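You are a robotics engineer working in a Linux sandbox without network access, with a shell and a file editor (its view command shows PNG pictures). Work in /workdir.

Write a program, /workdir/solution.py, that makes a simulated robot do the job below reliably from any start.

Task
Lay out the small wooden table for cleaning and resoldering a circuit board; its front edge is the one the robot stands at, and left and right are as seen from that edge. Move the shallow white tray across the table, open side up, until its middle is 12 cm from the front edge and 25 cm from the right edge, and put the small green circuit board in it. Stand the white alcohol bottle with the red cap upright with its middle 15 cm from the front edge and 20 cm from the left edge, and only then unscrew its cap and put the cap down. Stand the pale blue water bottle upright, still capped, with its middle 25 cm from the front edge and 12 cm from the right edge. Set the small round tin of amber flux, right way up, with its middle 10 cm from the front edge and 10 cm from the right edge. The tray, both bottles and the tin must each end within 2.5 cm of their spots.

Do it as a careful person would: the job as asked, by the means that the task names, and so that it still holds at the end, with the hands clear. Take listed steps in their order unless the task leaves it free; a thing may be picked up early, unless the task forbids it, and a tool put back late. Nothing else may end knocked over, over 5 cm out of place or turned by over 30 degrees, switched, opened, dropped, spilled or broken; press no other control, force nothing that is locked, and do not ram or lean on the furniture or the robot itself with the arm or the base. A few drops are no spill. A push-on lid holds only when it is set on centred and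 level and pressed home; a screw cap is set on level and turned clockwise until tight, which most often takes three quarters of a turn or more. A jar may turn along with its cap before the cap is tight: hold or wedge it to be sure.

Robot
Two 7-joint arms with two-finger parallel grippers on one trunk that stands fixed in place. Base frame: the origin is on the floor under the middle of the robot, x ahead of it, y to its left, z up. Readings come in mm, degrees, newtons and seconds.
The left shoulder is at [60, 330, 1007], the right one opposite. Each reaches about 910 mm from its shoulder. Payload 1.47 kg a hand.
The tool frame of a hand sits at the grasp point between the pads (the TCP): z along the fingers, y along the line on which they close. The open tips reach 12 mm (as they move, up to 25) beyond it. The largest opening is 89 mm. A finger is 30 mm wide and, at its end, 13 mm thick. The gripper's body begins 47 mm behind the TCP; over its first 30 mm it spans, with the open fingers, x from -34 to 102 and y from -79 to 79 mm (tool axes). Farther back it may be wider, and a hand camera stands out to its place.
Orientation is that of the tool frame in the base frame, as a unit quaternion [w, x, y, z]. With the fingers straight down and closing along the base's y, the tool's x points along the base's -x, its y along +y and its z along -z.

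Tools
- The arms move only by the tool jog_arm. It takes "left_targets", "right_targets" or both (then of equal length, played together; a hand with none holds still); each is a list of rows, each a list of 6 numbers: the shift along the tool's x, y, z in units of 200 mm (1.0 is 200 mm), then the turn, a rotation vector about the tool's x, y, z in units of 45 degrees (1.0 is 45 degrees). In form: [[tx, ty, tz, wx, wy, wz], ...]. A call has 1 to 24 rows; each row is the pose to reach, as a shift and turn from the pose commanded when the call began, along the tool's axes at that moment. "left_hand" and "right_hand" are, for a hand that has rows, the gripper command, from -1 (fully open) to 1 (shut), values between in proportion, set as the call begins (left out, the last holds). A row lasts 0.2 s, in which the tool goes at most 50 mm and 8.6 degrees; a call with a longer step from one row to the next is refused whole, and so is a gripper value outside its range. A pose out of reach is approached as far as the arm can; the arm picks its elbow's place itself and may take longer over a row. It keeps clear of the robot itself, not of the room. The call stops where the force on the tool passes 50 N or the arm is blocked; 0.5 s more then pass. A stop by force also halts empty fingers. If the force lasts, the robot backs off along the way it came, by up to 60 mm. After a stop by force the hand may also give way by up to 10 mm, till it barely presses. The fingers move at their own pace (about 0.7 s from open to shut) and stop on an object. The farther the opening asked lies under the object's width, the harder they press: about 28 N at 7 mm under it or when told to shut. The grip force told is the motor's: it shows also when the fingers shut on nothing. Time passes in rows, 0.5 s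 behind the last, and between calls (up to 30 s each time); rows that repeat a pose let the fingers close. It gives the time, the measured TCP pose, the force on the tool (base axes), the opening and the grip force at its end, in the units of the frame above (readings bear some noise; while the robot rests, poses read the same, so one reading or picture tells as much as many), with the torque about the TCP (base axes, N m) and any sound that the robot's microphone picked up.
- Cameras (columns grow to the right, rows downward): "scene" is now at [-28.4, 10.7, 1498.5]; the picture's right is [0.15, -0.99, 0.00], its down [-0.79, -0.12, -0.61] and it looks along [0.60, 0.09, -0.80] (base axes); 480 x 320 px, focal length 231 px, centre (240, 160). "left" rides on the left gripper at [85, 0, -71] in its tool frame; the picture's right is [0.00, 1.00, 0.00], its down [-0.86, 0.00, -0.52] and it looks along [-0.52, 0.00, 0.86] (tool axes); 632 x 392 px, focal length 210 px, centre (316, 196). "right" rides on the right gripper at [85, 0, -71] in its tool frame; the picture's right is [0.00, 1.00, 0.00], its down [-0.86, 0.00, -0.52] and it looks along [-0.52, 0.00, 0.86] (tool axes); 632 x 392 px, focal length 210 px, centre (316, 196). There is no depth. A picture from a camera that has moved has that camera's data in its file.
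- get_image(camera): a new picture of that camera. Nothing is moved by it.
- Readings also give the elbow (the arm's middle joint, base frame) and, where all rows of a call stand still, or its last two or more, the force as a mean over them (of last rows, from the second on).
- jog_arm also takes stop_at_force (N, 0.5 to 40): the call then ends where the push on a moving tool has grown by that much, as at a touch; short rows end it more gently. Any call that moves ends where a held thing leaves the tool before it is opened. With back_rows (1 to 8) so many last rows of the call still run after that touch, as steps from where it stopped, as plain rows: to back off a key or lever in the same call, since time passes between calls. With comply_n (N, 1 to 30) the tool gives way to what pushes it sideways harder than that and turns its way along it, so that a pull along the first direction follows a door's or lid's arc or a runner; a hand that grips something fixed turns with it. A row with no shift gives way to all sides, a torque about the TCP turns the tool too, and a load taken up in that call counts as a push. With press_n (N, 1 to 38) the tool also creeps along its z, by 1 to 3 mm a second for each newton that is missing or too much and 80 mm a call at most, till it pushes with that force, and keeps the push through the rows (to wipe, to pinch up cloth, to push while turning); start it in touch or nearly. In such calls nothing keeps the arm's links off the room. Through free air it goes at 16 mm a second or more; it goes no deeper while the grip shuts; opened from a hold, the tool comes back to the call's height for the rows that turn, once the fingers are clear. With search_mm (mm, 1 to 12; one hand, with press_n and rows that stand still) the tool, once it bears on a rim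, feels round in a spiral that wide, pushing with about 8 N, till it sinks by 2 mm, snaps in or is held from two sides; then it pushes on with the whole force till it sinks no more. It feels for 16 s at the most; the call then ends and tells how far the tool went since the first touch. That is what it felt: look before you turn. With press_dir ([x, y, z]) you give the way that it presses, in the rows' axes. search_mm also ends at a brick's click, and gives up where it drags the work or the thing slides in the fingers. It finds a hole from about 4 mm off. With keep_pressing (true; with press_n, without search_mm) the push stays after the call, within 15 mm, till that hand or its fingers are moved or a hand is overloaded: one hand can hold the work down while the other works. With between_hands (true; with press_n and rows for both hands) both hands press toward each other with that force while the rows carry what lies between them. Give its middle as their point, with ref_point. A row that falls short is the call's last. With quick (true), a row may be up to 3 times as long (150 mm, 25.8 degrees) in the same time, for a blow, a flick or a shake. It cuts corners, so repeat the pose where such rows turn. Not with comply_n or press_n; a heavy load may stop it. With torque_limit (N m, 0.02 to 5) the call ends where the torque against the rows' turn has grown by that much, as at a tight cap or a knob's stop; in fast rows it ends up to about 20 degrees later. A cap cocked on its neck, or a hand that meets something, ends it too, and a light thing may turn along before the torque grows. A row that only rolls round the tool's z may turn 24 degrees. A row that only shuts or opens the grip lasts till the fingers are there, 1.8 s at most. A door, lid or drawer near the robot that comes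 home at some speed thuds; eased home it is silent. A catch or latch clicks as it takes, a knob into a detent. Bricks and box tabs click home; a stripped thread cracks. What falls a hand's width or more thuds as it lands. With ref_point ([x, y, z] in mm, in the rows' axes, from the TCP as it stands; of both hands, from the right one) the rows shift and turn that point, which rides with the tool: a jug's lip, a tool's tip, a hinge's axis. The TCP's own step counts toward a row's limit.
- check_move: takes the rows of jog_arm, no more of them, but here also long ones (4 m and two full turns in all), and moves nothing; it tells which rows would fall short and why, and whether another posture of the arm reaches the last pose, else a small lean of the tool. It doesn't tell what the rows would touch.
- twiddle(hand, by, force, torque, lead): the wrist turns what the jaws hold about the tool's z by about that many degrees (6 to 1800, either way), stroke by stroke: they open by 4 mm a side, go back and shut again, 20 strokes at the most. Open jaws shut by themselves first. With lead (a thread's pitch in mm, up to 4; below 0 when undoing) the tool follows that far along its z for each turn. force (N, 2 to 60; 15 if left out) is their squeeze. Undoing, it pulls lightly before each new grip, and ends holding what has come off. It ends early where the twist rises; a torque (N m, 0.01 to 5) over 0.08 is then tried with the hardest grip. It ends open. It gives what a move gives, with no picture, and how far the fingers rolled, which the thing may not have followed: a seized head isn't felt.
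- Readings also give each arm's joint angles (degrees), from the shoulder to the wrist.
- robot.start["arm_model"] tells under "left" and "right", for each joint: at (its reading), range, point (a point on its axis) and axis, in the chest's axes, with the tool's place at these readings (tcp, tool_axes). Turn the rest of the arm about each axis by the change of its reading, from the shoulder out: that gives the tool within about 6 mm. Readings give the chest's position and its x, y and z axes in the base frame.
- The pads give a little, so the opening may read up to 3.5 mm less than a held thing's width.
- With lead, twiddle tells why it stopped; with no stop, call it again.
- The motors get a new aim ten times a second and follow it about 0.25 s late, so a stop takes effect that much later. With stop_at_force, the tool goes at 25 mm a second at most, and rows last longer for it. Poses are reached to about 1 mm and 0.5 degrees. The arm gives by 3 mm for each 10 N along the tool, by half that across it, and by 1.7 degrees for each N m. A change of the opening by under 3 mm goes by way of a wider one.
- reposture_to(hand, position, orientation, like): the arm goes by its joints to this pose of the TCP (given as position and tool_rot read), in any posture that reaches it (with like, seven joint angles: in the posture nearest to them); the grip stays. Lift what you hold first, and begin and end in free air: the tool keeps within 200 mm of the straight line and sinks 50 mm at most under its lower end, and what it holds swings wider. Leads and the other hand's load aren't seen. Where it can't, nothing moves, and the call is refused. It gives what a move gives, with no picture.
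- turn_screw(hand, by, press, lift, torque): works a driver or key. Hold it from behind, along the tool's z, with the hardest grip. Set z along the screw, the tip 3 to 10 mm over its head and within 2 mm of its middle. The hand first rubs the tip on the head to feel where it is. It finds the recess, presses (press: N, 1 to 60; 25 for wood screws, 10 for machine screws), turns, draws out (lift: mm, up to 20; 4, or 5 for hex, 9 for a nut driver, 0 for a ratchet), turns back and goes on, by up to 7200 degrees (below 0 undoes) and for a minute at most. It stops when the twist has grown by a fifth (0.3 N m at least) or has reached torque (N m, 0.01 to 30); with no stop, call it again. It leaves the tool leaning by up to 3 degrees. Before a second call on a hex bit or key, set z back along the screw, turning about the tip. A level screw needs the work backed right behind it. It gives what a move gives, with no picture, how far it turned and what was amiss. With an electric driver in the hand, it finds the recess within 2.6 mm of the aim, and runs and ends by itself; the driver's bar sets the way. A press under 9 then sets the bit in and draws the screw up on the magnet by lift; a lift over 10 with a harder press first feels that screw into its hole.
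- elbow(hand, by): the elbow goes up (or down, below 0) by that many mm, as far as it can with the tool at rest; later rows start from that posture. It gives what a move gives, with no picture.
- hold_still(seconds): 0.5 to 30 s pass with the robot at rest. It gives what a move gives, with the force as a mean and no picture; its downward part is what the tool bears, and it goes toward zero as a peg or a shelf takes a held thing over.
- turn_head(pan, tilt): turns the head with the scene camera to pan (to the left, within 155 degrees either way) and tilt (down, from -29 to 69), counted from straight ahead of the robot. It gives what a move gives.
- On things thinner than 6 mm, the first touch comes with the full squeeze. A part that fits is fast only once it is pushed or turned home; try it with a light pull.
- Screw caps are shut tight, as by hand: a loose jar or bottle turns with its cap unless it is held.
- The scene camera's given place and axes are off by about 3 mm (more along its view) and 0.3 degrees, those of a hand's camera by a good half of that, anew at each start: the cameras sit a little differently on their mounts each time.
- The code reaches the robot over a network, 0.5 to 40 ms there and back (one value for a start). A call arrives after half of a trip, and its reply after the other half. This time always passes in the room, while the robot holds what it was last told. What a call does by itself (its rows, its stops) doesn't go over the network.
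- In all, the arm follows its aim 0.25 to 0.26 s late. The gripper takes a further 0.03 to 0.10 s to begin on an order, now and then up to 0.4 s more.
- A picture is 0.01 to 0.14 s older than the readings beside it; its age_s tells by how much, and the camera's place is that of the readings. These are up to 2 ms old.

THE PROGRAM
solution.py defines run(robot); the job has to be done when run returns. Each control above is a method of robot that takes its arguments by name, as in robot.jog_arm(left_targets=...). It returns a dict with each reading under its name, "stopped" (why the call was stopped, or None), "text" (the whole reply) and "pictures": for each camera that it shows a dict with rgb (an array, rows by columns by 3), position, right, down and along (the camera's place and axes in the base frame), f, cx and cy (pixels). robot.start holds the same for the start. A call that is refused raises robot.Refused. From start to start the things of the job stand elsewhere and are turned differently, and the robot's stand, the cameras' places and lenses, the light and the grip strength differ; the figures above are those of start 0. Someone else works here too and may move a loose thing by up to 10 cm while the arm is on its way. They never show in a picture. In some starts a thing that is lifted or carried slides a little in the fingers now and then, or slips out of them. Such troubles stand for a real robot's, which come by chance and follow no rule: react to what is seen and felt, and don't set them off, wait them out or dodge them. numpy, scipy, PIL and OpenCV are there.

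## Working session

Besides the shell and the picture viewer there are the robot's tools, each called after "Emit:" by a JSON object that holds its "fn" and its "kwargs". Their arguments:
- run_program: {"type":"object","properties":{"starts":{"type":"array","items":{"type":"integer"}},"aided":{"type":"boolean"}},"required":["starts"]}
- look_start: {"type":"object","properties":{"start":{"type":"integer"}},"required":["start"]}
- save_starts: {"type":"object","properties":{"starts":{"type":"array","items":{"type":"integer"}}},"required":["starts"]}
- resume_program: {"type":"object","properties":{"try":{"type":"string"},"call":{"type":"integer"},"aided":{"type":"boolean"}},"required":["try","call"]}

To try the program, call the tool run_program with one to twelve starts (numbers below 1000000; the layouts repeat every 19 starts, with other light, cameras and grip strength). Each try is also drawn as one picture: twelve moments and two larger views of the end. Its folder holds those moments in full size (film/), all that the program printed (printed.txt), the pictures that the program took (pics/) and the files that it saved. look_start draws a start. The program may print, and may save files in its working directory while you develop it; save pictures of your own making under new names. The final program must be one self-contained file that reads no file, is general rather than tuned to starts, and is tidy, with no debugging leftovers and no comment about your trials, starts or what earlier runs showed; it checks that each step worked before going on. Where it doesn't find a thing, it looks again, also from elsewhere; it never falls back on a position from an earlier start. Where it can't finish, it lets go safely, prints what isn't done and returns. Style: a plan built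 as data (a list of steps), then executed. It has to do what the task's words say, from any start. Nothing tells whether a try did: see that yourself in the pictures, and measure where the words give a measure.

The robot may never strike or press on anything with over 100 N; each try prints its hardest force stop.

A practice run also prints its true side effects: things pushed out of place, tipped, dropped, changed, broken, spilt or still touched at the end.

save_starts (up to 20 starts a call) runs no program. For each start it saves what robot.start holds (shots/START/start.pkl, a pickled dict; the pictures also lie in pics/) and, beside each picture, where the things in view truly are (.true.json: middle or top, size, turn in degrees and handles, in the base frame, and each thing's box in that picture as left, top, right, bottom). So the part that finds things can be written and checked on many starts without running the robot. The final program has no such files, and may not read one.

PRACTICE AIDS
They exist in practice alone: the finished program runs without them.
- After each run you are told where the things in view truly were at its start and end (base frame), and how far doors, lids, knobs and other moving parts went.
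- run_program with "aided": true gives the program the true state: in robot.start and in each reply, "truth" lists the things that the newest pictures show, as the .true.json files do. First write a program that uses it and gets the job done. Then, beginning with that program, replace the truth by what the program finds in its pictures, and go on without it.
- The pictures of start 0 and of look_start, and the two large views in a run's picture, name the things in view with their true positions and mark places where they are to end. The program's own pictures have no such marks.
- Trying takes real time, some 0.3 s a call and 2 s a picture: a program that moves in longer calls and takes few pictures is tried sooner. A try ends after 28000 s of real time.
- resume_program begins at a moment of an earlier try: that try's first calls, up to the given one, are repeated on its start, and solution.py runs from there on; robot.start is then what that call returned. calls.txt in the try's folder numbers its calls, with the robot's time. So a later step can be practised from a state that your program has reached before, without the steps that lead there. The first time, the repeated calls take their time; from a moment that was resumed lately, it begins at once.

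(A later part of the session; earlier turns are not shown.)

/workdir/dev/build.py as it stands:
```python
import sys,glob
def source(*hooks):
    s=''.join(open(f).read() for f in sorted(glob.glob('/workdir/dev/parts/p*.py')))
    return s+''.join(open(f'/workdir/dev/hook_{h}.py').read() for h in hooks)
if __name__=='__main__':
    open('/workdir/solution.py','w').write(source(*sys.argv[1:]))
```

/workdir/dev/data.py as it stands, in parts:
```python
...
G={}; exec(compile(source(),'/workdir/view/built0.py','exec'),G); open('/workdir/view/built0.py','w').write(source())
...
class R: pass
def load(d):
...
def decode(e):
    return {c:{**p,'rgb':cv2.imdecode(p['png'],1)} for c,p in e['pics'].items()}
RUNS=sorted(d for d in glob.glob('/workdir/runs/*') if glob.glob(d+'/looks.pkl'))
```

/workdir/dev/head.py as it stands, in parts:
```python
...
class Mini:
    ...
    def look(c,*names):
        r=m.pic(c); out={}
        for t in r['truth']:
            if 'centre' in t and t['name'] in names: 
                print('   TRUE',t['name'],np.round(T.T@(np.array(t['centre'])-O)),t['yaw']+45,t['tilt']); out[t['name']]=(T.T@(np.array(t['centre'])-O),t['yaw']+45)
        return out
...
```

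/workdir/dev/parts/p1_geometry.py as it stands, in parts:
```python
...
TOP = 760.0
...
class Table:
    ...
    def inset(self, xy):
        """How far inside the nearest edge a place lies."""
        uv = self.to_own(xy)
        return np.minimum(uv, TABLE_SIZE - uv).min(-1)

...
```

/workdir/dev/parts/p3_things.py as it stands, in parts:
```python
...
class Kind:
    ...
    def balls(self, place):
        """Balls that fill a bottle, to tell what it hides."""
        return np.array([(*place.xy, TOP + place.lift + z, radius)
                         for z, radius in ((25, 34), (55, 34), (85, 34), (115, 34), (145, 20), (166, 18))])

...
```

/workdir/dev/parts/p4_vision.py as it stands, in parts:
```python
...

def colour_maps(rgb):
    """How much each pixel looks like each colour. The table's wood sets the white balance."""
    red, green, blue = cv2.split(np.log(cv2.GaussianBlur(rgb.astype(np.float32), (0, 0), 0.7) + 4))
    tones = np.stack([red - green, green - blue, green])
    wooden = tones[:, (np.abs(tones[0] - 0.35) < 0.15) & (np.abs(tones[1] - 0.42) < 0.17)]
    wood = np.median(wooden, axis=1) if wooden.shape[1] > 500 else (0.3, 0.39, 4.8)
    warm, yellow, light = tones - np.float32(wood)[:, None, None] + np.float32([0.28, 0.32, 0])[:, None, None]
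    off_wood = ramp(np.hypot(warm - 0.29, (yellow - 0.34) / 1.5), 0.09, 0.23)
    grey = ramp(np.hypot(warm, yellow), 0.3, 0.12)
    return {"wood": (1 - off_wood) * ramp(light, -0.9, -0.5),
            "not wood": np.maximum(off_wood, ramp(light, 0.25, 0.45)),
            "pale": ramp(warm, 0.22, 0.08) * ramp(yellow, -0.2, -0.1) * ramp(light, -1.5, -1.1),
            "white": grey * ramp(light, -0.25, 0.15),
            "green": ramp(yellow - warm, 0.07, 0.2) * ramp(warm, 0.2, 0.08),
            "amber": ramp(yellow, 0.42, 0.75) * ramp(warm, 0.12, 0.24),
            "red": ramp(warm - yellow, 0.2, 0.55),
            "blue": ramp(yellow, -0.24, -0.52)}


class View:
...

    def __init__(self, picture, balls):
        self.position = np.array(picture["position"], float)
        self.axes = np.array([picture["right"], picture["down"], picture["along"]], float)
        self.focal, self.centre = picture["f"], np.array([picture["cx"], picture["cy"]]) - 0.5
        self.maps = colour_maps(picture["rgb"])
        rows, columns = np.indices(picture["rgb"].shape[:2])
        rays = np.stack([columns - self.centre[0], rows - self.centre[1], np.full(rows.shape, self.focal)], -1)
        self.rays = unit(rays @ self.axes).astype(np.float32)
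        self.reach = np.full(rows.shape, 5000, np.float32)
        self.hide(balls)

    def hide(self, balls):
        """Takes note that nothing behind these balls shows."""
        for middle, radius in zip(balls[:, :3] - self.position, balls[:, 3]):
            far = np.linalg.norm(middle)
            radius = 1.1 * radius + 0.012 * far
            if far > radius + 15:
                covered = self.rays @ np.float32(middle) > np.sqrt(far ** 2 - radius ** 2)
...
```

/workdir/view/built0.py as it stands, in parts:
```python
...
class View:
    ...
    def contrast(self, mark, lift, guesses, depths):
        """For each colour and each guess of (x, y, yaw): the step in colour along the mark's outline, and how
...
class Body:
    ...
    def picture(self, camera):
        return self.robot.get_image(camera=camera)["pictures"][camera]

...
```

```bash
cd /workdir; for f in hook_oracle.py hook_trace.py data.py ev_table.py mock.py logs.py; do echo "#### $f"; cat dev/$f; done
```

```text
#### hook_oracle.py


# ======== development hooks: truth instead of vision
import pickle, time
NAMES = {"parts tray": "tray", "bare logic board": "board", "flux tin": "tin", "alcohol bottle": "alcohol bottle",
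         "distilled water bottle": "water bottle"}
LOG = []
def _find_table(self):
    t = [t for t in self.body.robot.start["truth"] if t["name"] == "side table" and "centre" in t][0]
    return Table(np.array(t["centre"][:2]), t["yaw"])
def _look(self, *cameras, overview=False):
    seen = set(); pics = {}; truths = {}
    for camera in cameras:
        r = self.body.robot.get_image(camera=camera)
        if r.get("pictures"): pics[camera] = r["pictures"][camera]
        truths[camera] = r["truth"]
        for t in r["truth"]:
            if "centre" not in t: continue
            name = NAMES.get(t["name"])
            if t["name"] == "lid" and t["centre"][2] < TOP + 40: name = "cap"
            if not name: continue
            old = self.scene.places.get(name)
            yaw = 0.0 if KINDS[name].is_round else t["yaw"] if old is None else old.yaw + wrap(t["yaw"] - old.yaw, 180)
            self.scene.places[name] = Place(np.array(t["centre"][:2], float), yaw, old.lift if old else 0.0)
            seen.add(name)
    self.seen = seen
    if pics:
        for p in pics.values():
            p["png"] = cv2.imencode(".png", np.ascontiguousarray(p["rgb"]))[1]
        LOG.append(dict(pics={c: {k: v for k, v in p.items() if k != "rgb"} for c, p in pics.items()}, truth=truths, overview=overview,
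                        now={k: v for k, v in self.body.now.items() if k not in ("pictures", "truth", "text", "arm_model")},
                        open=self.scene.kinds["alcohol bottle"] is OPEN_BOTTLE, lifts={n: p.lift for n, p in self.scene.places.items()}))
    if overview and not self.scene.clutter:
        T = self.scene.table
        self.scene.clutter = [prism(T.to_base((400, 490)), TOP + 40, (150, 25), 0, T.yaw)]
Worker.find_table, Worker.look = _find_table, _look
#### hook_trace.py


# ======== development hooks: tracing
import time as _time, pickle as _pickle
np.set_printoptions(precision=1, suppress=True, linewidth=170)
_W = []
def _tab(p):
    if not _W or not hasattr(_W[0], "scene"): return np.round(p)
    T = _W[0].scene.table
    return np.round(np.r_[turned(p[:2] - T.middle, -T.yaw) + TABLE_SIZE / 2, p[2] - TOP, wrap(p[3] - T.yaw), p[4]], 1)
_call = Body.call
def _traced(self, control, **k):
    t0 = _time.time()
    side = k.get("hand") or ("left" if "left_targets" in k else "right")
    try:
        r = _call(self, control, **k)
    except Setback as e:
        print("   !!", control, side, e); raise
    opts = {a: (round(b, 2) if isinstance(b, float) else b) for a, b in k.items() if a in ("stop_at_force", "press_n", "left_hand", "right_hand", "force")}
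    extra = [l for l in r["text"].split("\n") if not l.startswith(("left_", "right_", "chest", "head ", "t:", "left joints", "right joints"))]
    if control == "reposture_to": opts = "dq=%.1f" % np.abs(self.joints(side) - k["like"]).max()
    print("  %6.1f %-9s %s %s J%s w%.1f g%.1f F%s %s %s r%.1f" % (r["t"], control[:9], side[0].upper(), _tab(self.pose(side)), np.round(self.joints(side)).astype(int).tolist(),
          self.opening(side), r[side + "_grasp_force"], r[side + "_force"], opts or "", " | ".join(extra)[:110], _time.time() - t0))
    return r
Body.call = _traced
def _wrap(cls, name):
    f = getattr(cls, name)
    def g(self, *a, **k):
        if not _W: _W.append(self)
        def show(x):
            if isinstance(x, Approach): h = x.hold; return "%s turn%.0f w%.0f lean%.0f shift%.0f" % (h.side, h.turn, h.width, h.lean, h.shift)
            if isinstance(x, Place): return str(_tab(np.r_[x.xy, TOP + x.lift, x.yaw, 0])[:4])
            return str(x)
        print(name.upper(), *[show(x) for x in a], "cpu %.1f" % _time.process_time())
        return f(self, *a, **k)
    setattr(cls, name, g)
for _n in ("transfer", "unscrew", "survey", "set_aside"): _wrap(Worker, _n)
_run = run
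def run(robot):
    _W.clear()
    try:
        _run(robot)
    finally:
        if globals().get("LOG"):
            _pickle.dump(dict(log=LOG, start={k: v for k, v in robot.start.items()}), open("looks.pkl", "wb"))
#### data.py
"""logged looks with truth, for offline vision work"""
import sys,glob,pickle; sys.path.insert(0,'/workdir/dev')
import numpy as np, cv2
from build import source
G={}; exec(compile(source(),'/workdir/view/built0.py','exec'),G); open('/workdir/view/built0.py','w').write(source())
NAMES = {"parts tray": "tray", "bare logic board": "board", "flux tin": "tin", "alcohol bottle": "alcohol bottle", "distilled water bottle": "water bottle"}
class R: pass
def load(d):
    D=pickle.load(open(d+'/looks.pkl','rb')); r=R(); r.start=D['start']; body=G['Body'](r)
    t=[t for t in r.start['truth'] if t['name']=='side table' and 'centre' in t][0]
    table=G['Table'](np.array(t['centre'][:2]),t['yaw']); known={}
    for t in r.start['truth']:
        if t['name'] in NAMES and 'centre' in t: known[NAMES[t['name']]]=t
    for e in D['log']:
        e['fresh']=set()
        for c,ts in e['truth'].items():
            for t in ts:
                if t['name'] in NAMES and 'centre' in t: known[NAMES[t['name']]]=t; e['fresh'].add(NAMES[t['name']])
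        e['known']=dict(known)
    return body,table,D
def decode(e):
    return {c:{**p,'rgb':cv2.imdecode(p['png'],1)} for c,p in e['pics'].items()}
RUNS=sorted(d for d in glob.glob('/workdir/runs/*') if glob.glob(d+'/looks.pkl'))
#### ev_table.py
from data import *
from sheet import load as lstart
from tab import truth
import time
for n in range(20):
    r=R(); r.start=lstart(n); body=G['Body'](r); balls=np.vstack([body.balls(s) for s in G['SIDES']])
    t0=time.time(); views=[G['View'](p,balls) for p in r.start['pictures'].values()]; t1=time.time()
    T=G['find_table'](views); t=truth(n)['side table']
    print(n,np.round(T.middle-t['centre'][:2],1),round(G['wrap'](T.yaw-t['yaw']),1),'%.1f %.1f'%(t1-t0,time.time()-t1),end=' | ' if n%2==0 else '\n')
for d in RUNS:
    body,table,D=load(d); e=D['log'][0]; body.now=e['now']; balls=np.vstack([body.balls(s) for s in G['SIDES']])
    views=[G['View'](p,balls) for p in decode(e).values()]; T=G['find_table'](views)
    print(d[-10:],np.round(T.middle-table.middle,1),round(G['wrap'](T.yaw-table.yaw),2),end=' | ')
#### mock.py
"""kinematic mock of the robot, to try the planner"""
import sys,time,io,contextlib; sys.path.insert(0,'/workdir/dev')
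import numpy as np
from build import source
from sheet import load
from tab import truth
G={}; exec(compile(source('oracle','trace'),'/workdir/view/built.py','exec'),G); open('/workdir/view/built.py','w').write(source('oracle','trace'))
from scipy.spatial.transform import Rotation as Rot
class Refused(Exception): pass
W={'parts tray':[75],'bare logic board':[60,42],'flux tin':[50],'alcohol bottle':[35,69,26],'distilled water bottle':[35],'lid':[35]}
class Mock:
    Refused=Refused
    def __init__(s,n,things=None,table=None,mover=None):
        st=load(n); T=truth(n); s.arms={h:G['Arm'](st,h) for h in G['SIDES']}
        s.q={h:np.array(st[h+'_joint angles'],float) for h in G['SIDES']}; s.w={h:88.9 for h in s.q}; s.g={h:0 for h in s.q}; s.held={h:None for h in s.q}; s.t=0
        s.table=table or T['side table']; s.th={k:dict(c=np.array(T[k]['centre'],float),yaw=T[k]['yaw']) for k in W if k!='lid'} if things is None else things
        s.mover=mover
        s.start={**st,**s.reply(),'truth':s.truth()}; s.start['arm_model']=st['arm_model']
    def truth(s): return [s.table]+[dict(name=k,centre=list(v['c']),yaw=v['yaw']) for k,v in s.th.items()]
    def reply(s,stopped=None):
        r={'stopped':stopped,'text':'','t':s.t}
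        for h in s.q:
            p,R=s.arms[h].forward(s.q[h])[:2]
            r.update({h+'_position':list(p),h+'_tool_rot':G['quaternion'](R),h+'_joint angles':list(s.q[h]),h+'_gripper_width':s.w[h],h+'_grasp_force':s.g[h],h+'_force':0})
        return r
    def get_image(s,camera): return {'truth':s.truth()}
    def setq(s,h,q):
        p0,R0=s.arms[h].forward(s.q[h])[:2]; p,R=s.arms[h].forward(q)[:2]; s.q[h]=q
        for k in s.held[h] or []:
            t=s.th[k]; D=R@R0.T; t['c']=p+D@(t['c']-p0); t['yaw']+=np.degrees(np.arctan2(D[1,0],D[0,0]))
    def jog_arm(s,**k):
        h='left' if 'left_targets' in k else 'right'; rows=np.array(k[h+'_targets']); p,R=s.arms[h].forward(s.q[h])[:2]
        d=np.diff(np.vstack([np.zeros(6),rows]),axis=0)
        assert len(rows)<=24 and np.linalg.norm(d[:,:3],axis=1).max()*200<=50
        if h+'_hand' in k:
            w=(1-k[h+'_hand'])/2*88.9
            if w>s.w[h]: s.held[h]=None; s.g[h]=0; s.w[h]=w
            else:
                s.w[h]=w
                tip=p+R[:,2]*15
                for n,t in s.th.items():
                    ws=[x for x in W[n] if w<x<w+12.5]
                    if ws and np.hypot(*(t['c']-tip)[:2])<40 and (tip[2]>800)==('bottle' in n):
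                        s.w[h]=ws[0]; s.g[h]=20; s.held[h]=[n]+(['bare logic board'] if n=='parts tray' and np.hypot(*(t['c']-s.th['bare logic board']['c'])[:2])<20 else [])
        last=np.zeros(6)
        for row in rows:
            for f in (0.5,1):
                x=last+(row-last)*f; X=R@Rot.from_rotvec(x[3:]*45,degrees=True).as_matrix(); P=p+R@x[:3]*200
                q=s.arms[h].solve(s.q[h],P,X,20)
                if q is None: print('   MOCK: out of envelope'); return s.reply()
                s.setq(h,q)
            s.t+=max(0.2,np.linalg.norm((row-last)[:3])*200/25 if 'stop_at_force' in k else 0); last=row
        s.t+=0.5
        if s.mover: s.mover(s,h)
        return s.reply()
    def reposture_to(s,hand,position,orientation,like):
        s.t+=1+np.abs(s.q[hand]-like).max()/60; s.q[hand]=np.array(like)
        if s.mover: s.mover(s,hand)
        return s.reply()
    def twiddle(s,hand,**k):
        p,R=s.arms[hand].forward(s.q[hand])[:2]; q=s.q[hand]
        for a in range(0,131,10):
            q2=s.arms[hand].solve(q,p+[0,0,9*a/130],R@Rot.from_euler('z',-a,degrees=True).as_matrix(),20)
            if q2 is None: break
            q=q2
        s.q[hand]=q; s.th['lid']=dict(c=s.th['alcohol bottle']['c']+[0,0,90],yaw=0); s.held[hand]=['lid']; s.w[hand]=35; s.g[hand]=25; s.t+=30
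        return s.reply()
def play(m,verbose=False):
    out=io.StringIO(); t=time.time()
    with contextlib.redirect_stdout(sys.stdout if verbose else out): G['run'](m)
    return out.getvalue(),time.time()-t
if __name__=='__main__':
    v='-v' in sys.argv
    for n in [int(a) for a in sys.argv[1:] if a!='-v'] or range(19):
        m=Mock(n); o,t=play(m,v)
        print('== start',n,'sim %.0f s, cpu %.0f s, repostures %d'%(m.t,t,o.count('reposture')))
        for l in o.split('\n'):
            if l and not l.startswith(('  ','SURVEY')) or 'MOCK' in l: print('   ',l)
#### logs.py
import pickle,glob,cv2,numpy as np
def load_run(d):
    D=pickle.load(open(d+'/looks.pkl','rb'))
    for e in D['log']:
        for p in e['pics'].values(): p['rgb']=cv2.imdecode(p['png'],1)
    return D
```

View /workdir/shots/11/pics/000_scene.png

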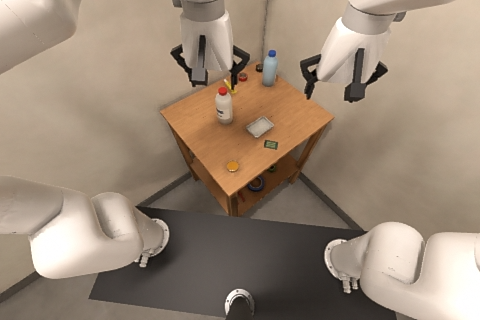

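```bash
cd /workdir; ls shots/11 shots/11/pics; cat dev/sheet.py dev/tab.py dev/mont.py | head -80
```

```text
shots/11:
pics
start.pkl

shots/11/pics:
000_left.json
000_left.png
000_left.true.json
000_right.json
000_right.png
000_right.true.json
000_scene.json
000_scene.png
000_scene.true.json
import pickle,sys,numpy as np,cv2
def load(s): return pickle.load(open(f'/workdir/shots/{s}/start.pkl','rb'))
if __name__=='__main__':
    ims=[]
    for s in range(20):
        im=load(s)['pictures']['scene']['rgb'].copy()
        cv2.putText(im,str(s),(5,20),0,0.7,(255,0,0),2); ims.append(im)
    g=np.vstack([np.hstack(ims[i*4:i*4+4]) for i in range(5)])
    cv2.imwrite('view/scenes.png',g[...,::-1])
import json,pickle,numpy as np,sys,glob
from sheet import load
def truth(s):
    T={}
    for c in ['scene','left','right']:
        for t in json.load(open(f'/workdir/shots/{s}/pics/000_{c}.true.json'))['things']:
            if 'centre' in t: T[t['name']]=t
            else: T[t['name']+'_top']=t
    return T
if __name__=='__main__':
  for s in map(int,sys.argv[1:]):
    T=truth(s); d=load(s)
    tb=T['side table']; c=np.array(tb['centre'][:2]); a=np.radians(tb['yaw'])
    ex=np.array([np.cos(a),np.sin(a)]); ey=np.array([-ex[1],ex[0]])
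    print(s,'table',tb['centre'],tb['size'],tb['yaw'],'L',d['left_position'],d['left_tool_rot'],'R',d['right_position'],d['right_tool_rot'],d['head pan, tilt'],d['chest position'])
    print('     J',d['left_joint angles'],d['right_joint angles'])
    for n,t in T.items():
        if n.startswith('side table'): continue
        p=np.array(t['centre'][:2])-c
        print('    %-24s'%n,t['centre'],'tab(%.0f,%.0f)'%(p@ex+tb['size'][0]/2,p@ey+tb['size'][1]/2),t['size'],'yaw',(t['yaw']-tb['yaw']+180)%360-180,t['tilt'])
import sys,cv2,numpy as np
out,cols,scale=sys.argv[1],int(sys.argv[2]),float(sys.argv[3])
ims=[]
for f in sys.argv[4:]:
    im=cv2.imread(f); im=cv2.resize(im,None,fx=scale,fy=scale,interpolation=cv2.INTER_CUBIC if scale>1 else cv2.INTER_AREA)
    cv2.putText(im,f.split('/')[-1],(4,14),0,0.5,(0,0,255),1); ims.append(im)
H=max(i.shape[0] for i in ims);W=max(i.shape[1] for i in ims)
ims=[np.pad(i,((0,H-i.shape[0]),(0,W-i.shape[1]),(0,0))) for i in ims]
while len(ims)%cols: ims.append(ims[0]*0)
cv2.imwrite(out,np.vstack([np.hstack(ims[i:i+cols]) for i in range(0,len(ims),cols)]))
```

```bash
cd /workdir/dev; export OMP_NUM_THREADS=1 OPENBLAS_NUM_THREADS=1; cat > t1.py <<'E'
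from data import *
from sheet import load as lstart
r=R(); r.start=lstart(11); body=G['Body'](r); balls=np.vstack([body.balls(s) for s in G['SIDES']])
rows=[]
for c,p in r.start['pictures'].items():
    v=G['View'](p,balls); im=p['rgb'][...,::-1]; m=(v.maps['wood']*255).astype(np.uint8); m=np.dstack([m,m,m]); m[v.reach<4000,0]=200
    rows.append(cv2.resize(np.hstack([im,m]),(1264,392)))
    red, green, blue = cv2.split(np.log(cv2.GaussianBlur(p['rgb'].astype(np.float32), (0, 0), 0.7) + 4))
    tones = np.stack([red - green, green - blue, green])
    wooden = tones[:, (np.abs(tones[0] - 0.35) < 0.15) & (np.abs(tones[1] - 0.42) < 0.17)]
    print(c,wooden.shape,np.median(wooden,1))
cv2.imwrite('../view/t1.png',np.vstack(rows))
E
python3 t1.py
```

```text
scene (3, 12830) [0.35908747 0.44427538 4.840648  ]
right (3, 36839) [0.38789988 0.45970345 4.67543   ]
left (3, 130429) [0.27937365 0.26554632 4.7530594 ]
```

View /workdir/view/t1.png

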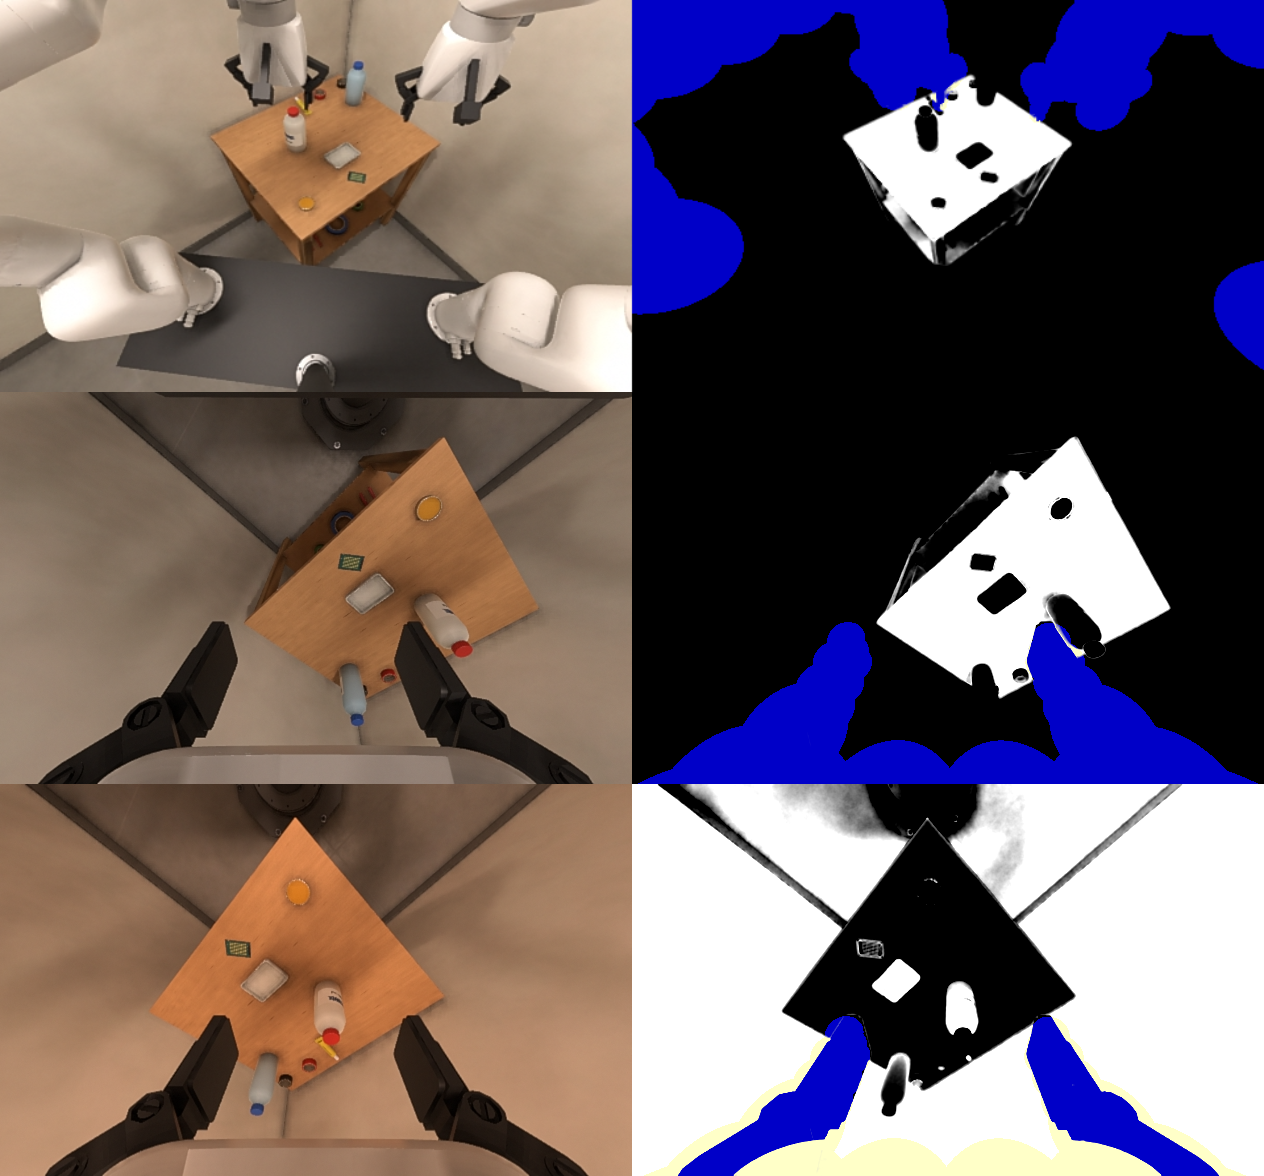

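```bash
cd /workdir/dev; export OMP_NUM_THREADS=1 OPENBLAS_NUM_THREADS=1; python3 - <<'E'
import re
f='parts/p4_vision.py'; s=open(f).read()
a=s.index('def colour_maps'); b=s.index('    off_wood')
s=s[:a]+'''def wood_tones(tones):
    """Of these pixels' tones, those of the wood: the most orange colour that many of them have."""
    tones = tones[:, (tones[2] > 3.7) & (np.abs(tones[0] - tones[1]) < 0.33)]
    if tones.shape[1] < 300:
        return np.float32([0.3, 0.39, 4.8])
    orange = tones[0] + tones[1]
    level = np.percentile(orange, 96)
    for _ in range(5):
        level = np.median(orange[np.abs(orange - level) < 0.22])
    return np.median(tones[:, np.abs(orange - level) < 0.22], axis=1)


def colour_maps(rgb, where):
    """How much each pixel looks like each colour. The wood among the pixels marked sets the white balance."""
    red, green, blue = cv2.split(np.log(cv2.GaussianBlur(rgb.astype(np.float32), (0, 0), 0.7) + 4))
    tones = np.stack([red - green, green - blue, green])
    warm, yellow, light = tones + (np.float32([0.28, 0.32, 0]) - wood_tones(tones[:, where]))[:, None, None]
'''+s[b:]
s=s.replace("def __init__(self, picture, balls):","def __init__(self, picture, balls, table=None):")
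s=s.replace('''        self.maps = colour_maps(picture["rgb"])
''','')
s=s.replace('''        self.hide(balls)

''','''        self.hide(balls)
        where = self.reach == 5000
        if table:
            ranges = (self.position[2] - TOP) / np.maximum(-self.rays[..., 2:], 0.01)
            where &= table.inset(self.position[:2] + ranges * self.rays[..., :2]) > 0
        self.maps = colour_maps(picture["rgb"], where)

''')
open(f,'w').write(s)
E
timeout 500 python3 ev_table.py
```

```text
0 [-1. -1.] -0.0 0.4 1.8 | 1 [-5.  1.] -0.0 0.4 2.3
2 [-4.  4.] 0.0 0.5 2.6 | 3 [1. 2.] -0.1 0.5 2.4
4 [-2.  2.] 0.1 0.5 2.2 | 5 [0. 2.] -0.2 0.5 2.4
6 [-4. -2.] 0.1 0.5 2.3 | 7 [-2. -1.] -0.0 0.4 2.2
8 [3. 2.] 0.1 0.4 2.2 | 9 [-1. -2.] 0.1 0.5 2.1
10 [-4. -2.] 0.2 0.4 2.0 | 11 [-1.  1.] -0.0 0.4 1.8
12 [0. 2.] 0.2 0.3 1.7 | 13 [-5.  0.] -0.1 0.4 1.8
14 [1. 0.] -0.1 0.4 2.2 | 15 [0. 0.] 0.7 0.5 2.1
16 [-3.  0.] -0.0 0.5 2.9 | 17 [-1.  1.] 0.0 0.5 2.6
18 [-1.  1.] -0.1 0.5 2.8 | 19 [-4.  3.] 0.2 0.6 2.5
012_start0 [-2.  0.] 0.14 | 12_start15 [-2.  1.] -0.18 | 014_start1 [ 0. -2.] 0.14 | 14_start12 [1. 1.] 0.22 | 14_start15 [-3.  2.] -0.18 | 14_start16 [0. 0.] 0.14 | 014_start2 [-2.  3.] 0.04 | 014_start3 [-1.  4.] 0.14 | 014_start4 [1. 0.] -0.04 | 014_start5 [-2.  4.] 0.67 | 014_start6 [-1.  3.] 0.14 | 014_start7 [-2.  4.] 0.31 | 014_start8 [-2.  4.] 0.04 | 014_start9 [-2.  1.] 0.22 | 
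```

```bash
cd /workdir/dev; export OMP_NUM_THREADS=1 OPENBLAS_NUM_THREADS=1; cat > ev_loc.py <<'E'
"""locate on logged looks; mode: near | moved | none"""
from data import *
import time,sys,pickle
mode=sys.argv[1]; part=sys.argv[2] if len(sys.argv)>2 else None
rng=np.random.default_rng(1); out=[]
runs=RUNS if part is None else RUNS[int(part)::2]
for d in runs:
    body,table,D=load(d)
    for i,e in enumerate(D['log']):
        body.now=e['now']; balls=np.vstack([body.balls(s) for s in G['SIDES']])
        pics=decode(e); views=[G['View'](p,balls,table) for p in pics.values()]
        kinds=dict(G['KINDS'])
        if e['open']: kinds['alcohol bottle']=G['OPEN_BOTTLE']
        for name in ('alcohol bottle','water bottle','tray','board','tin'):
            if name not in e['known']: continue
            t=e['known'][name]; k=kinds[name]; xy=np.array(t['centre'][:2]); yaw=0 if k.is_round else t['yaw']; lift=e['lifts'].get(name,0)
            off=rng.normal(0,3,2) if mode=='near' else G['heading'](rng.uniform(0,360))[:2]*rng.uniform(20,90)
            known=None if mode=='none' else G['Place'](xy+off,yaw+(0 if k.is_round else rng.normal(0,3)),lift)
            if not(mode=='none' and lift):
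                t0=time.time(); p=G['locate'](views,table,k,known); dt=time.time()-t0
                m=G['refine'](views,k.mark,lift,np.array([*xy,yaw]),(4,2,1,.5))
                shows=[float(v.contrast(k.mark,lift,np.array([[*xy,yaw]]),(4,8))[1][0]) for v in views]
                dist=[float(np.linalg.norm(v.position-t['centre'])) for v in views]
                out.append(dict(d=d.split('/')[-1],i=i,name=name+('*' if k is G['OPEN_BOTTLE'] else ''),cams=list(pics),fresh=name in e['fresh'],ov=e['overview'],lift=lift,z=t['centre'][2],
                  err=None if p is None else p.xy-xy,dyaw=None if p is None else G['wrap'](p.yaw-yaw,180),score=m.score,proof=m.proof,shows=shows,dist=dist,dt=dt))
            if k.is_tall:
                for v in views: v.hide(k.balls(G['Place'](xy,0,lift)))
pickle.dump(out,open(f'/workdir/view/loc_{mode}_{part}.pkl','wb'))
E
cat > rep_loc.py <<'E'
import pickle,sys,glob,numpy as np
np.set_printoptions(precision=2,suppress=True)
out=[r for f in glob.glob(f'/workdir/view/loc_{sys.argv[1]}_*.pkl') for r in pickle.load(open(f,'rb'))]
N=int(sys.argv[2]) if len(sys.argv)>2 else 8
for name in sorted({r['name'] for r in out}):
    R=[r for r in out if r['name']==name]; F=[r for r in R if r['err'] is not None]; E=np.array([np.linalg.norm(r['err']) for r in F]); Y=np.abs([r['dyaw'] for r in F])
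    vis=[r for r in R if max(r['shows'])>0.7 and r['fresh']]; miss=[r for r in vis if r['err'] is None]
    close=np.array([np.linalg.norm(r['err']) for r in F if min(r['dist'])<260 and max(r['shows'])>0.7])
    print(f"== {name}: n{len(R)} found{len(F)} vis{len(vis)} miss{len(miss)} err50/90/99 {np.percentile(E,[50,90,99])} close {np.percentile(close,[50,90,100]) if len(close) else ''} yaw {np.percentile(Y,[50,90,99])} score5/50 {np.percentile([r['score'] for r in vis],[1,5,50])} dt {np.mean([r['dt'] for r in R]):.2f}")
    bad=sorted([r for r in F if np.linalg.norm(r['err'])>6 or abs(r['dyaw'])>8],key=lambda r:-np.linalg.norm(r['err']))
    print('   bad',len(bad))
    for r in bad[:N]+miss[:N]:
        print('    ',r['d'],r['i'],''.join(c[0] for c in r['cams']),'F' if r['fresh'] else '-','err',None if r['err'] is None else r['err'].round(0),None if r['err'] is None else round(r['dyaw']),'s%.2f p%.2f'%(r['score'],r['proof']),np.array(r['shows']),np.round(r['dist']),'lift',r['lift'],'z',r['z'])
E
time (timeout 550 python3 ev_loc.py near 0 & timeout 550 python3 ev_loc.py near 1; wait); python3 rep_loc.py near
```

```text
== alcohol bottle: n278 found214 vis198 miss1 err50/90/99 [ 1.95  6.56 14.76] close [ 1.65 10.57 22.51] yaw [0. 0. 0.] score5/50 [0.41 0.53 0.98] dt 0.02
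   bad 24
     014_start5 24 r F err [ 0. 23.] 0 s0.41 p0.41 [1.] [153.] lift 0.0 z 846.0
     014_start9 17 r F err [ -7. -15.] 0 s0.41 p0.41 [1.] [153.] lift 0.0 z 846.0
     014_start5 25 lrs F err [-4. 14.] 0 s0.47 p0.53 [1.   0.98 0.5 ] [243. 106. 832.] lift 0.0 z 846.0
     012_start0 14 r F err [ 3. 13.] 0 s0.63 p0.64 [1.] [153.] lift 0.0 z 846.0
     014_start15 14 l F err [-3. 13.] 0 s0.38 p0.38 [1.] [148.] lift 0.0 z 846.0
     012_start15 17 l F err [-0. 12.] 0 s0.41 p0.41 [1.] [151.] lift 0.0 z 846.0
     014_start2 14 r F err [ 1. 11.] 0 s0.66 p0.66 [1.] [153.] lift 0.0 z 846.0
     014_start7 18 r F err [ 4. 10.] 0 s0.68 p0.68 [1.] [157.] lift 0.0 z 846.0
     014_start16 14 r F err None None s0.35 p0.36 [1.] [152.] lift 0.0 z 846.0
== alcohol bottle*: n136 found82 vis82 miss9 err50/90/99 [  6.49  14.33 252.54] close [7.79 9.03 9.53] yaw [0. 0. 0.] score5/50 [0.32 0.36 0.58] dt 0.12
   bad 42
     014_start2 25 rs F err [ 158. -198.] 0 s0.38 p0.65 [0.71 1.  ] [434. 830.] lift 0.0 z 846.0
     014_start16 25 rs F err [ 162. -194.] 0 s0.35 p0.63 [0.71 1.  ] [434. 827.] lift 0.0 z 846.0
     014_start7 29 rs F err [-52.   1.] 0 s0.41 p0.54 [0.48 1.  ] [444. 851.] lift 0.0 z 846.0
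     014_start4 25 rs F err [-46.  -6.] 0 s0.44 p0.69 [0.5 1. ] [440. 850.] lift 0.0 z 846.0
     012_start15 24 rs F err [-17.  14.] 0 s0.60 p0.63 [0. 1.] [423. 818.] lift 0.0 z 846.0
     014_start8 23 r F err [-13.  16.] 0 s0.46 p0.16 [0.25] [109.] lift 0.0 z 846.0
     014_start5 33 r F err [16. -0.] 0 s0.79 p0.03 [0.] [238.] lift 0.0 z 846.0
     014_start6 23 r F err [-12.   8.] 0 s0.90 p0.27 [0.06] [138.] lift 0.0 z 846.0
     014_start1 31 rs F err None None s0.40 p0.68 [0.67 1.  ] [452. 850.] lift 0.0 z 846.0
     014_start15 28 rs F err None None s0.37 p0.65 [0.71 1.  ] [450. 818.] lift 0.0 z 846.0
     014_start6 25 rs F err None None s0.39 p0.69 [1. 1.] [438. 833.] lift 0.0 z 846.0
     014_start8 25 rs F err None None s0.35 p0.53 [1. 1.] [437. 831.] lift 0.0 z 846.0
     012_start15 28 rs F err None None s0.28 p0.47 [0.77 1.  ] [455. 818.] lift 0.0 z 846.0
     014_start12 29 rs F err None None s0.36 p0.68 [1. 1.] [439. 832.] lift 0.0 z 846.0
     014_start5 32 rls F err None None s0.33 p0.26 [0.42 0.19 1.  ] [311. 622. 832.] lift 0.0 z 846.0
     014_start5 35 rs F err None None s0.36 p0.67 [1. 1.] [441. 832.] lift 0.0 z 846.0
== board: n414 found325 vis266 miss18 err50/90/99 [ 3.19  6.85 18.3 ] close [ 2.39  6.73 14.49] yaw [ 0.71  4.15 19.62] score5/50 [0.16 0.33 0.91] dt 0.07
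   bad 57
     014_start7 15 l F err [-14.  18.] -2 s0.52 p0.00 [0.] [292.] lift 0.0 z 765.0
     014_start6 11 l F err [-15.  16.] -5 s0.65 p0.00 [0.] [291.] lift 0.0 z 765.0
     014_start2 11 l F err [-14.  14.] -20 s0.59 p0.00 [0.] [290.] lift 0.0 z 765.0
     014_start9 14 l F err [-13.  14.] -4 s0.54 p0.00 [0.] [292.] lift 0.0 z 765.0
     012_start0 21 rs F err [-15.   1.] 11 s0.34 p0.45 [0.59 1.  ] [366. 971.] lift 0.0 z 765.0
     014_start8 24 r F err [-12.   9.] 0 s0.91 p0.91 [1.] [232.] lift 0.0 z 765.0
     014_start9 19 l F err [10. -9.] 6 s0.82 p0.26 [0.34] [337.] lift 0.0 z 765.0
     014_start2 3 l F err [11. -8.] 17 s0.73 p0.00 [0.] [284.] lift 0.0 z 761.0
     014_start1 31 rs F err None None s0.34 p0.77 [1. 1.] [362. 995.] lift 0.0 z 765.0
     014_start15 18 rls F err None None s0.16 p0.00 [0. 0. 1.] [472. 926. 945.] lift 0.0 z 765.0
     014_start15 28 rs F err None None s0.28 p0.80 [1. 1.] [364. 945.] lift 0.0 z 765.0
     014_start2 21 rs F err None None s0.25 p0.44 [0.48 1.  ] [366. 968.] lift 0.0 z 765.0
     014_start2 25 rs F err None None s0.15 p0.38 [0.89 1.  ] [361. 968.] lift 0.0 z 765.0
     014_start4 25 rs F err None None s0.33 p0.08 [0.54 1.  ] [364. 996.] lift 0.0 z 765.0
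     014_start6 21 rs F err None None s0.33 p0.41 [0.62 1.  ] [367. 973.] lift 0.0 z 765.0
     014_start6 25 rs F err None None s0.20 p0.69 [1. 1.] [354. 973.] lift 0.0 z 765.0
== tin: n414 found338 vis299 miss1 err50/90/99 [2.74 5.44 9.06] close [2.52 4.31 7.15] yaw [0. 0. 0.] score5/50 [0.45 0.6  0.9 ] dt 0.02
   bad 22
     014_start5 12 r F err [ -4. -19.] 0 s0.00 p0.00 [0.] [319.] lift 0.0 z 767.0
     014_start8 7 r F err [-12.   5.] 0 s0.95 p0.27 [0.46] [315.] lift 0.0 z 767.0
     014_start8 17 rs F err [-3. -9.] 0 s0.76 p0.87 [0.5 1. ] [382. 838.] lift 0.0 z 767.0
     012_start15 6 r F err [ 9. -1.] 0 s0.69 p0.55 [0.62] [395.] lift 0.0 z 767.0
     012_start0 7 r F err [-8.  3.] 0 s0.98 p0.96 [0.9] [280.] lift 0.0 z 767.0
     012_start0 15 lrs F err [ 8. -2.] 0 s0.88 p0.63 [0.   0.   0.58] [324. 172. 851.] lift 0.0 z 767.0
     014_start5 14 rs F err [-5.  6.] 0 s0.96 p0.98 [1. 1.] [462. 884.] lift 0.0 z 767.0
     014_start6 16 l F err [ 4. -6.] 0 s0.93 p0.00 [0.44] [339.] lift 0.0 z 767.0
     014_start16 17 rs F err None None s0.40 p0.36 [0.58 1.  ] [389. 827.] lift 0.0 z 767.0
== tray: n414 found379 vis239 miss0 err50/90/99 [ 2.31  5.85 11.1 ] close [ 2.2   7.62 11.31] yaw [0.39 1.8  7.27] score5/50 [0.71 0.79 0.95] dt 0.07
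   bad 36
     014_start6 17 rs F err [10. 11.] 8 s0.56 p0.03 [0.   0.07] [397. 972.] lift 0.0 z 768.0
     012_start0 24 r F err [-9. 11.] 0 s0.95 p0.13 [0.12] [219.] lift 0.0 z 768.0
     014_start5 30 r F err [-2. 11.] -12 s0.61 p0.03 [0.09] [355.] lift 0.0 z 768.0
     014_start8 24 r F err [-8.  8.] 1 s0.81 p0.82 [0.73] [231.] lift 0.0 z 768.0
     014_start5 33 r F err [ -4. -10.] -1 s0.76 p0.74 [0.71] [429.] lift 0.0 z 768.0
     014_start4 17 rs F err [ 9. -5.] 3 s0.67 p0.17 [0.   0.21] [394. 995.] lift 0.0 z 768.0
     014_start9 16 rls F err [ 6. -8.] 3 s0.91 p0.91 [0.   0.61 0.  ] [397. 787. 962.] lift 0.0 z 768.0
     014_start2 20 r F err [-3.  9.] 7 s0.61 p0.03 [0.09] [357.] lift 0.0 z 768.0
== water bottle: n414 found210 vis189 miss6 err50/90/99 [ 2.69 10.09 37.44] close [1.8  3.66 6.14] yaw [0. 0. 0.] score5/50 [0.35 0.63 0.96] dt 0.02
   bad 44
     014_start12 19 lrs F err [32. 38.] 0 s0.46 p0.60 [0.   1.   0.71] [374. 280. 963.] lift 0.0 z 846.0
     014_start2 15 lrs F err [26. 37.] 0 s0.46 p0.47 [0. 1. 1.] [366. 271. 950.] lift 0.0 z 846.0
     014_start12 18 r F err [22. 31.] 0 s0.56 p0.56 [1.] [328.] lift 0.0 z 846.0
     014_start2 14 r F err [15. 30.] 0 s0.54 p0.54 [1.] [322.] lift 0.0 z 846.0
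     014_start3 9 lrs F err [-16.   1.] 0 s0.76 p0.84 [0. 0. 1.] [ 392.  693. 1038.] lift 0.0 z 846.0
     014_start3 12 ls F err [-15.   2.] 0 s0.77 p0.85 [0. 1.] [ 299. 1038.] lift 0.0 z 846.0
     012_start0 4 rs F err [13. -6.] 0 s0.87 p0.95 [0.   0.75] [ 297. 1070.] lift 0.0 z 846.0
     012_start0 22 rls F err [13. -5.] 0 s0.88 p0.95 [0. 0. 1.] [ 493.  834. 1044.] lift 0.0 z 846.0
     014_start15 14 l F err None None s0.36 p0.37 [1.] [568.] lift 0.0 z 846.0
     014_start15 15 rls F err None None s0.36 p0.36 [0. 1. 0.] [ 433.  520. 1128.] lift 0.0 z 846.0
     012_start15 17 l F err None None s0.37 p0.38 [1.] [577.] lift 0.0 z 846.0
     012_start15 18 rls F err None None s0.36 p0.37 [0. 1. 0.] [ 440.  522. 1128.] lift 0.0 z 846.0
     014_start9 17 r F err None None s0.31 p0.31 [1.] [406.] lift 0.0 z 846.0
     014_start9 18 lrs F err None None s0.26 p0.26 [0. 1. 0.] [ 400.  362. 1057.] lift 0.0 z 846.0
real	2m36.452s
user	4m56.388s
sys	0m2.992s
```

```bash
cd /workdir/dev; export OMP_NUM_THREADS=1 OPENBLAS_NUM_THREADS=1; cat > show.py <<'E'
"""show.py out name run:look[:cam] ... : crops with maps and true outline"""
from data import *
out,name=sys.argv[1],sys.argv[2]; tiles=[]
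extra=[]
if '+' in name: name,*extra=name.split('+')
for spec in sys.argv[3:]:
    d,i,*cam=spec.split(':'); body,table,D=load('/workdir/runs/'+d); e=D['log'][int(i)]; body.now=e['now']
    balls=np.vstack([body.balls(s) for s in G['SIDES']]); k=G['OPEN_BOTTLE'] if name=='alcohol bottle' and e['open'] else G['KINDS'][name]
    t=e['known'][name]; lift=e['lifts'].get(name,0)
    for c,p in decode(e).items():
        if cam and c[0] not in cam[0]: continue
        v=G['View'](p,balls,table); m=k.mark
        rim,nor=(G['turned'](x,t['yaw']) for x in G['outline'](m.half,m.radius)); rim=rim+t['centre'][:2]
        near=((v.position[:2]-rim)*nor).sum(-1)>0; P=np.c_[rim,760+lift+np.where(near,m.low,m.high)]
        own=(P-v.position)@v.axes.T; px=own[:,:2]/own[:,2:]*v.focal+v.centre
        cx,cy=px.mean(0); h=max(np.ptp(px,axis=0).max()*0.95,16)
        if not(-20<cx<p['rgb'].shape[1]+20 and -20<cy<p['rgb'].shape[0]+20): continue
        S=200; M=np.array([[S/2/h,0,S/2-cx*S/2/h],[0,S/2/h,S/2-cy*S/2/h]])
        ims=[cv2.warpAffine(np.ascontiguousarray(p['rgb'][...,::-1]),M,(S,S))]
        for col in (m.colours[0],*extra):
            g=(v.maps[col]*255).astype(np.uint8); g=np.dstack([g,g,g]); g[v.reach<np.linalg.norm(P.mean(0)-v.position),0]=160
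            ims.append(cv2.warpAffine(g,M,(S,S)))
        for q in px@M[:,:2].T+M[:,2]: cv2.circle(ims[1],tuple(map(int,q)),1,(0,0,255),-1)
        im=np.hstack(ims); cv2.putText(im,spec[4:]+c[0],(2,12),0,0.4,(0,255,255),1); tiles.append(im)
n=max(1,1250//tiles[0].shape[1])
while len(tiles)%n: tiles.append(tiles[0]*0)
cv2.imwrite('/workdir/view/'+out,np.vstack([np.hstack(tiles[i:i+n]) for i in range(0,len(tiles),n)]))
E
python3 show.py a.png "alcohol bottle" 014_start5:24 014_start9:17 012_start0:14 014_start15:14 014_start16:14 014_start2:14
python3 show.py b.png "water bottle" 014_start12:18 014_start2:14 014_start15:14 014_start9:17 014_start3:9:s 012_start0:4:s
python3 - <<'E'
import cv2,numpy as np
cv2.imwrite('/workdir/view/t1.png',np.vstack([cv2.imread('/workdir/view/a.png'),cv2.imread('/workdir/view/b.png')]))
E
```

```text
(no output)
```

View /workdir/view/t1.png

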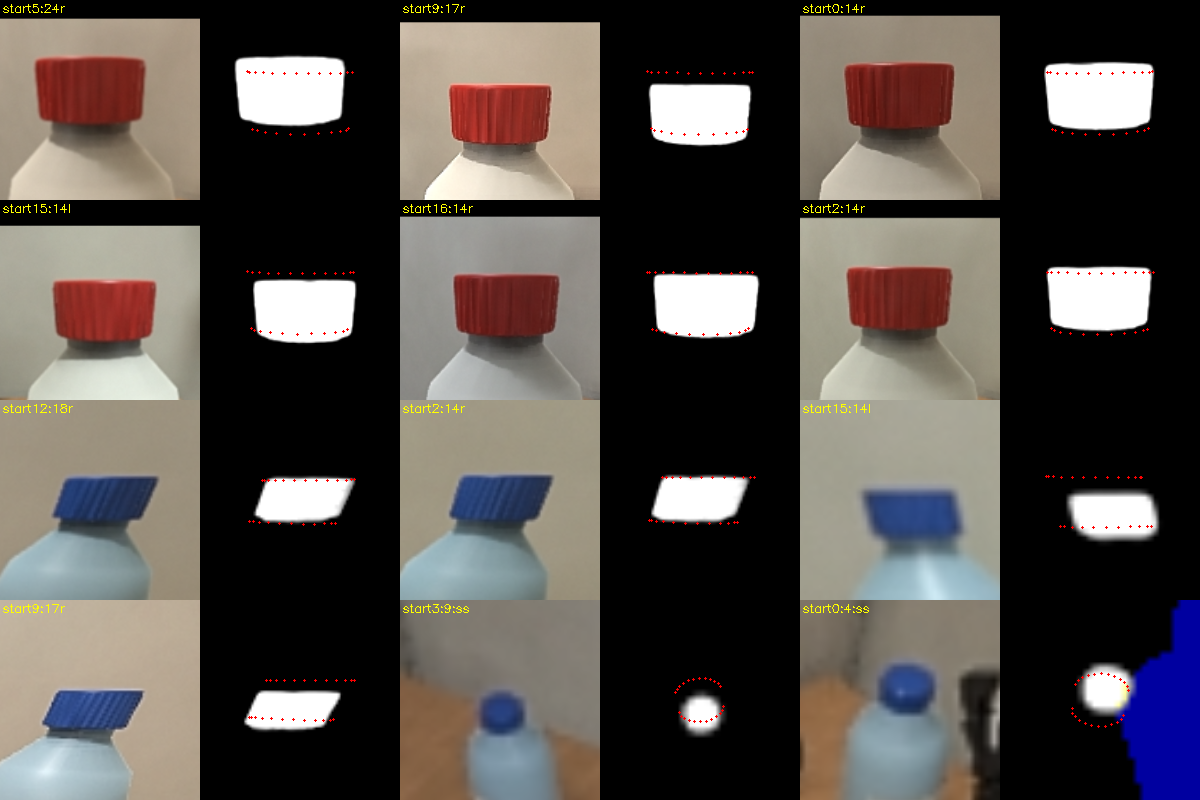

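```bash
cd /workdir/dev; export OMP_NUM_THREADS=1 OPENBLAS_NUM_THREADS=1; python3 show.py t1.png "alcohol bottle+not wood" 014_start2:25 014_start16:25 014_start7:29 014_start4:25 012_start15:24  014_start1:31 014_start15:28 014_start5:32 014_start2:18 014_start2:17 014_start4:18 014_start4:17
python3 show.py t2.png "board+not wood" 014_start1:31 014_start15:18 014_start15:28 014_start2:21 014_start2:25 014_start4:25 014_start6:21 014_start6:25 014_start8:24
```

```text
(no output)
```

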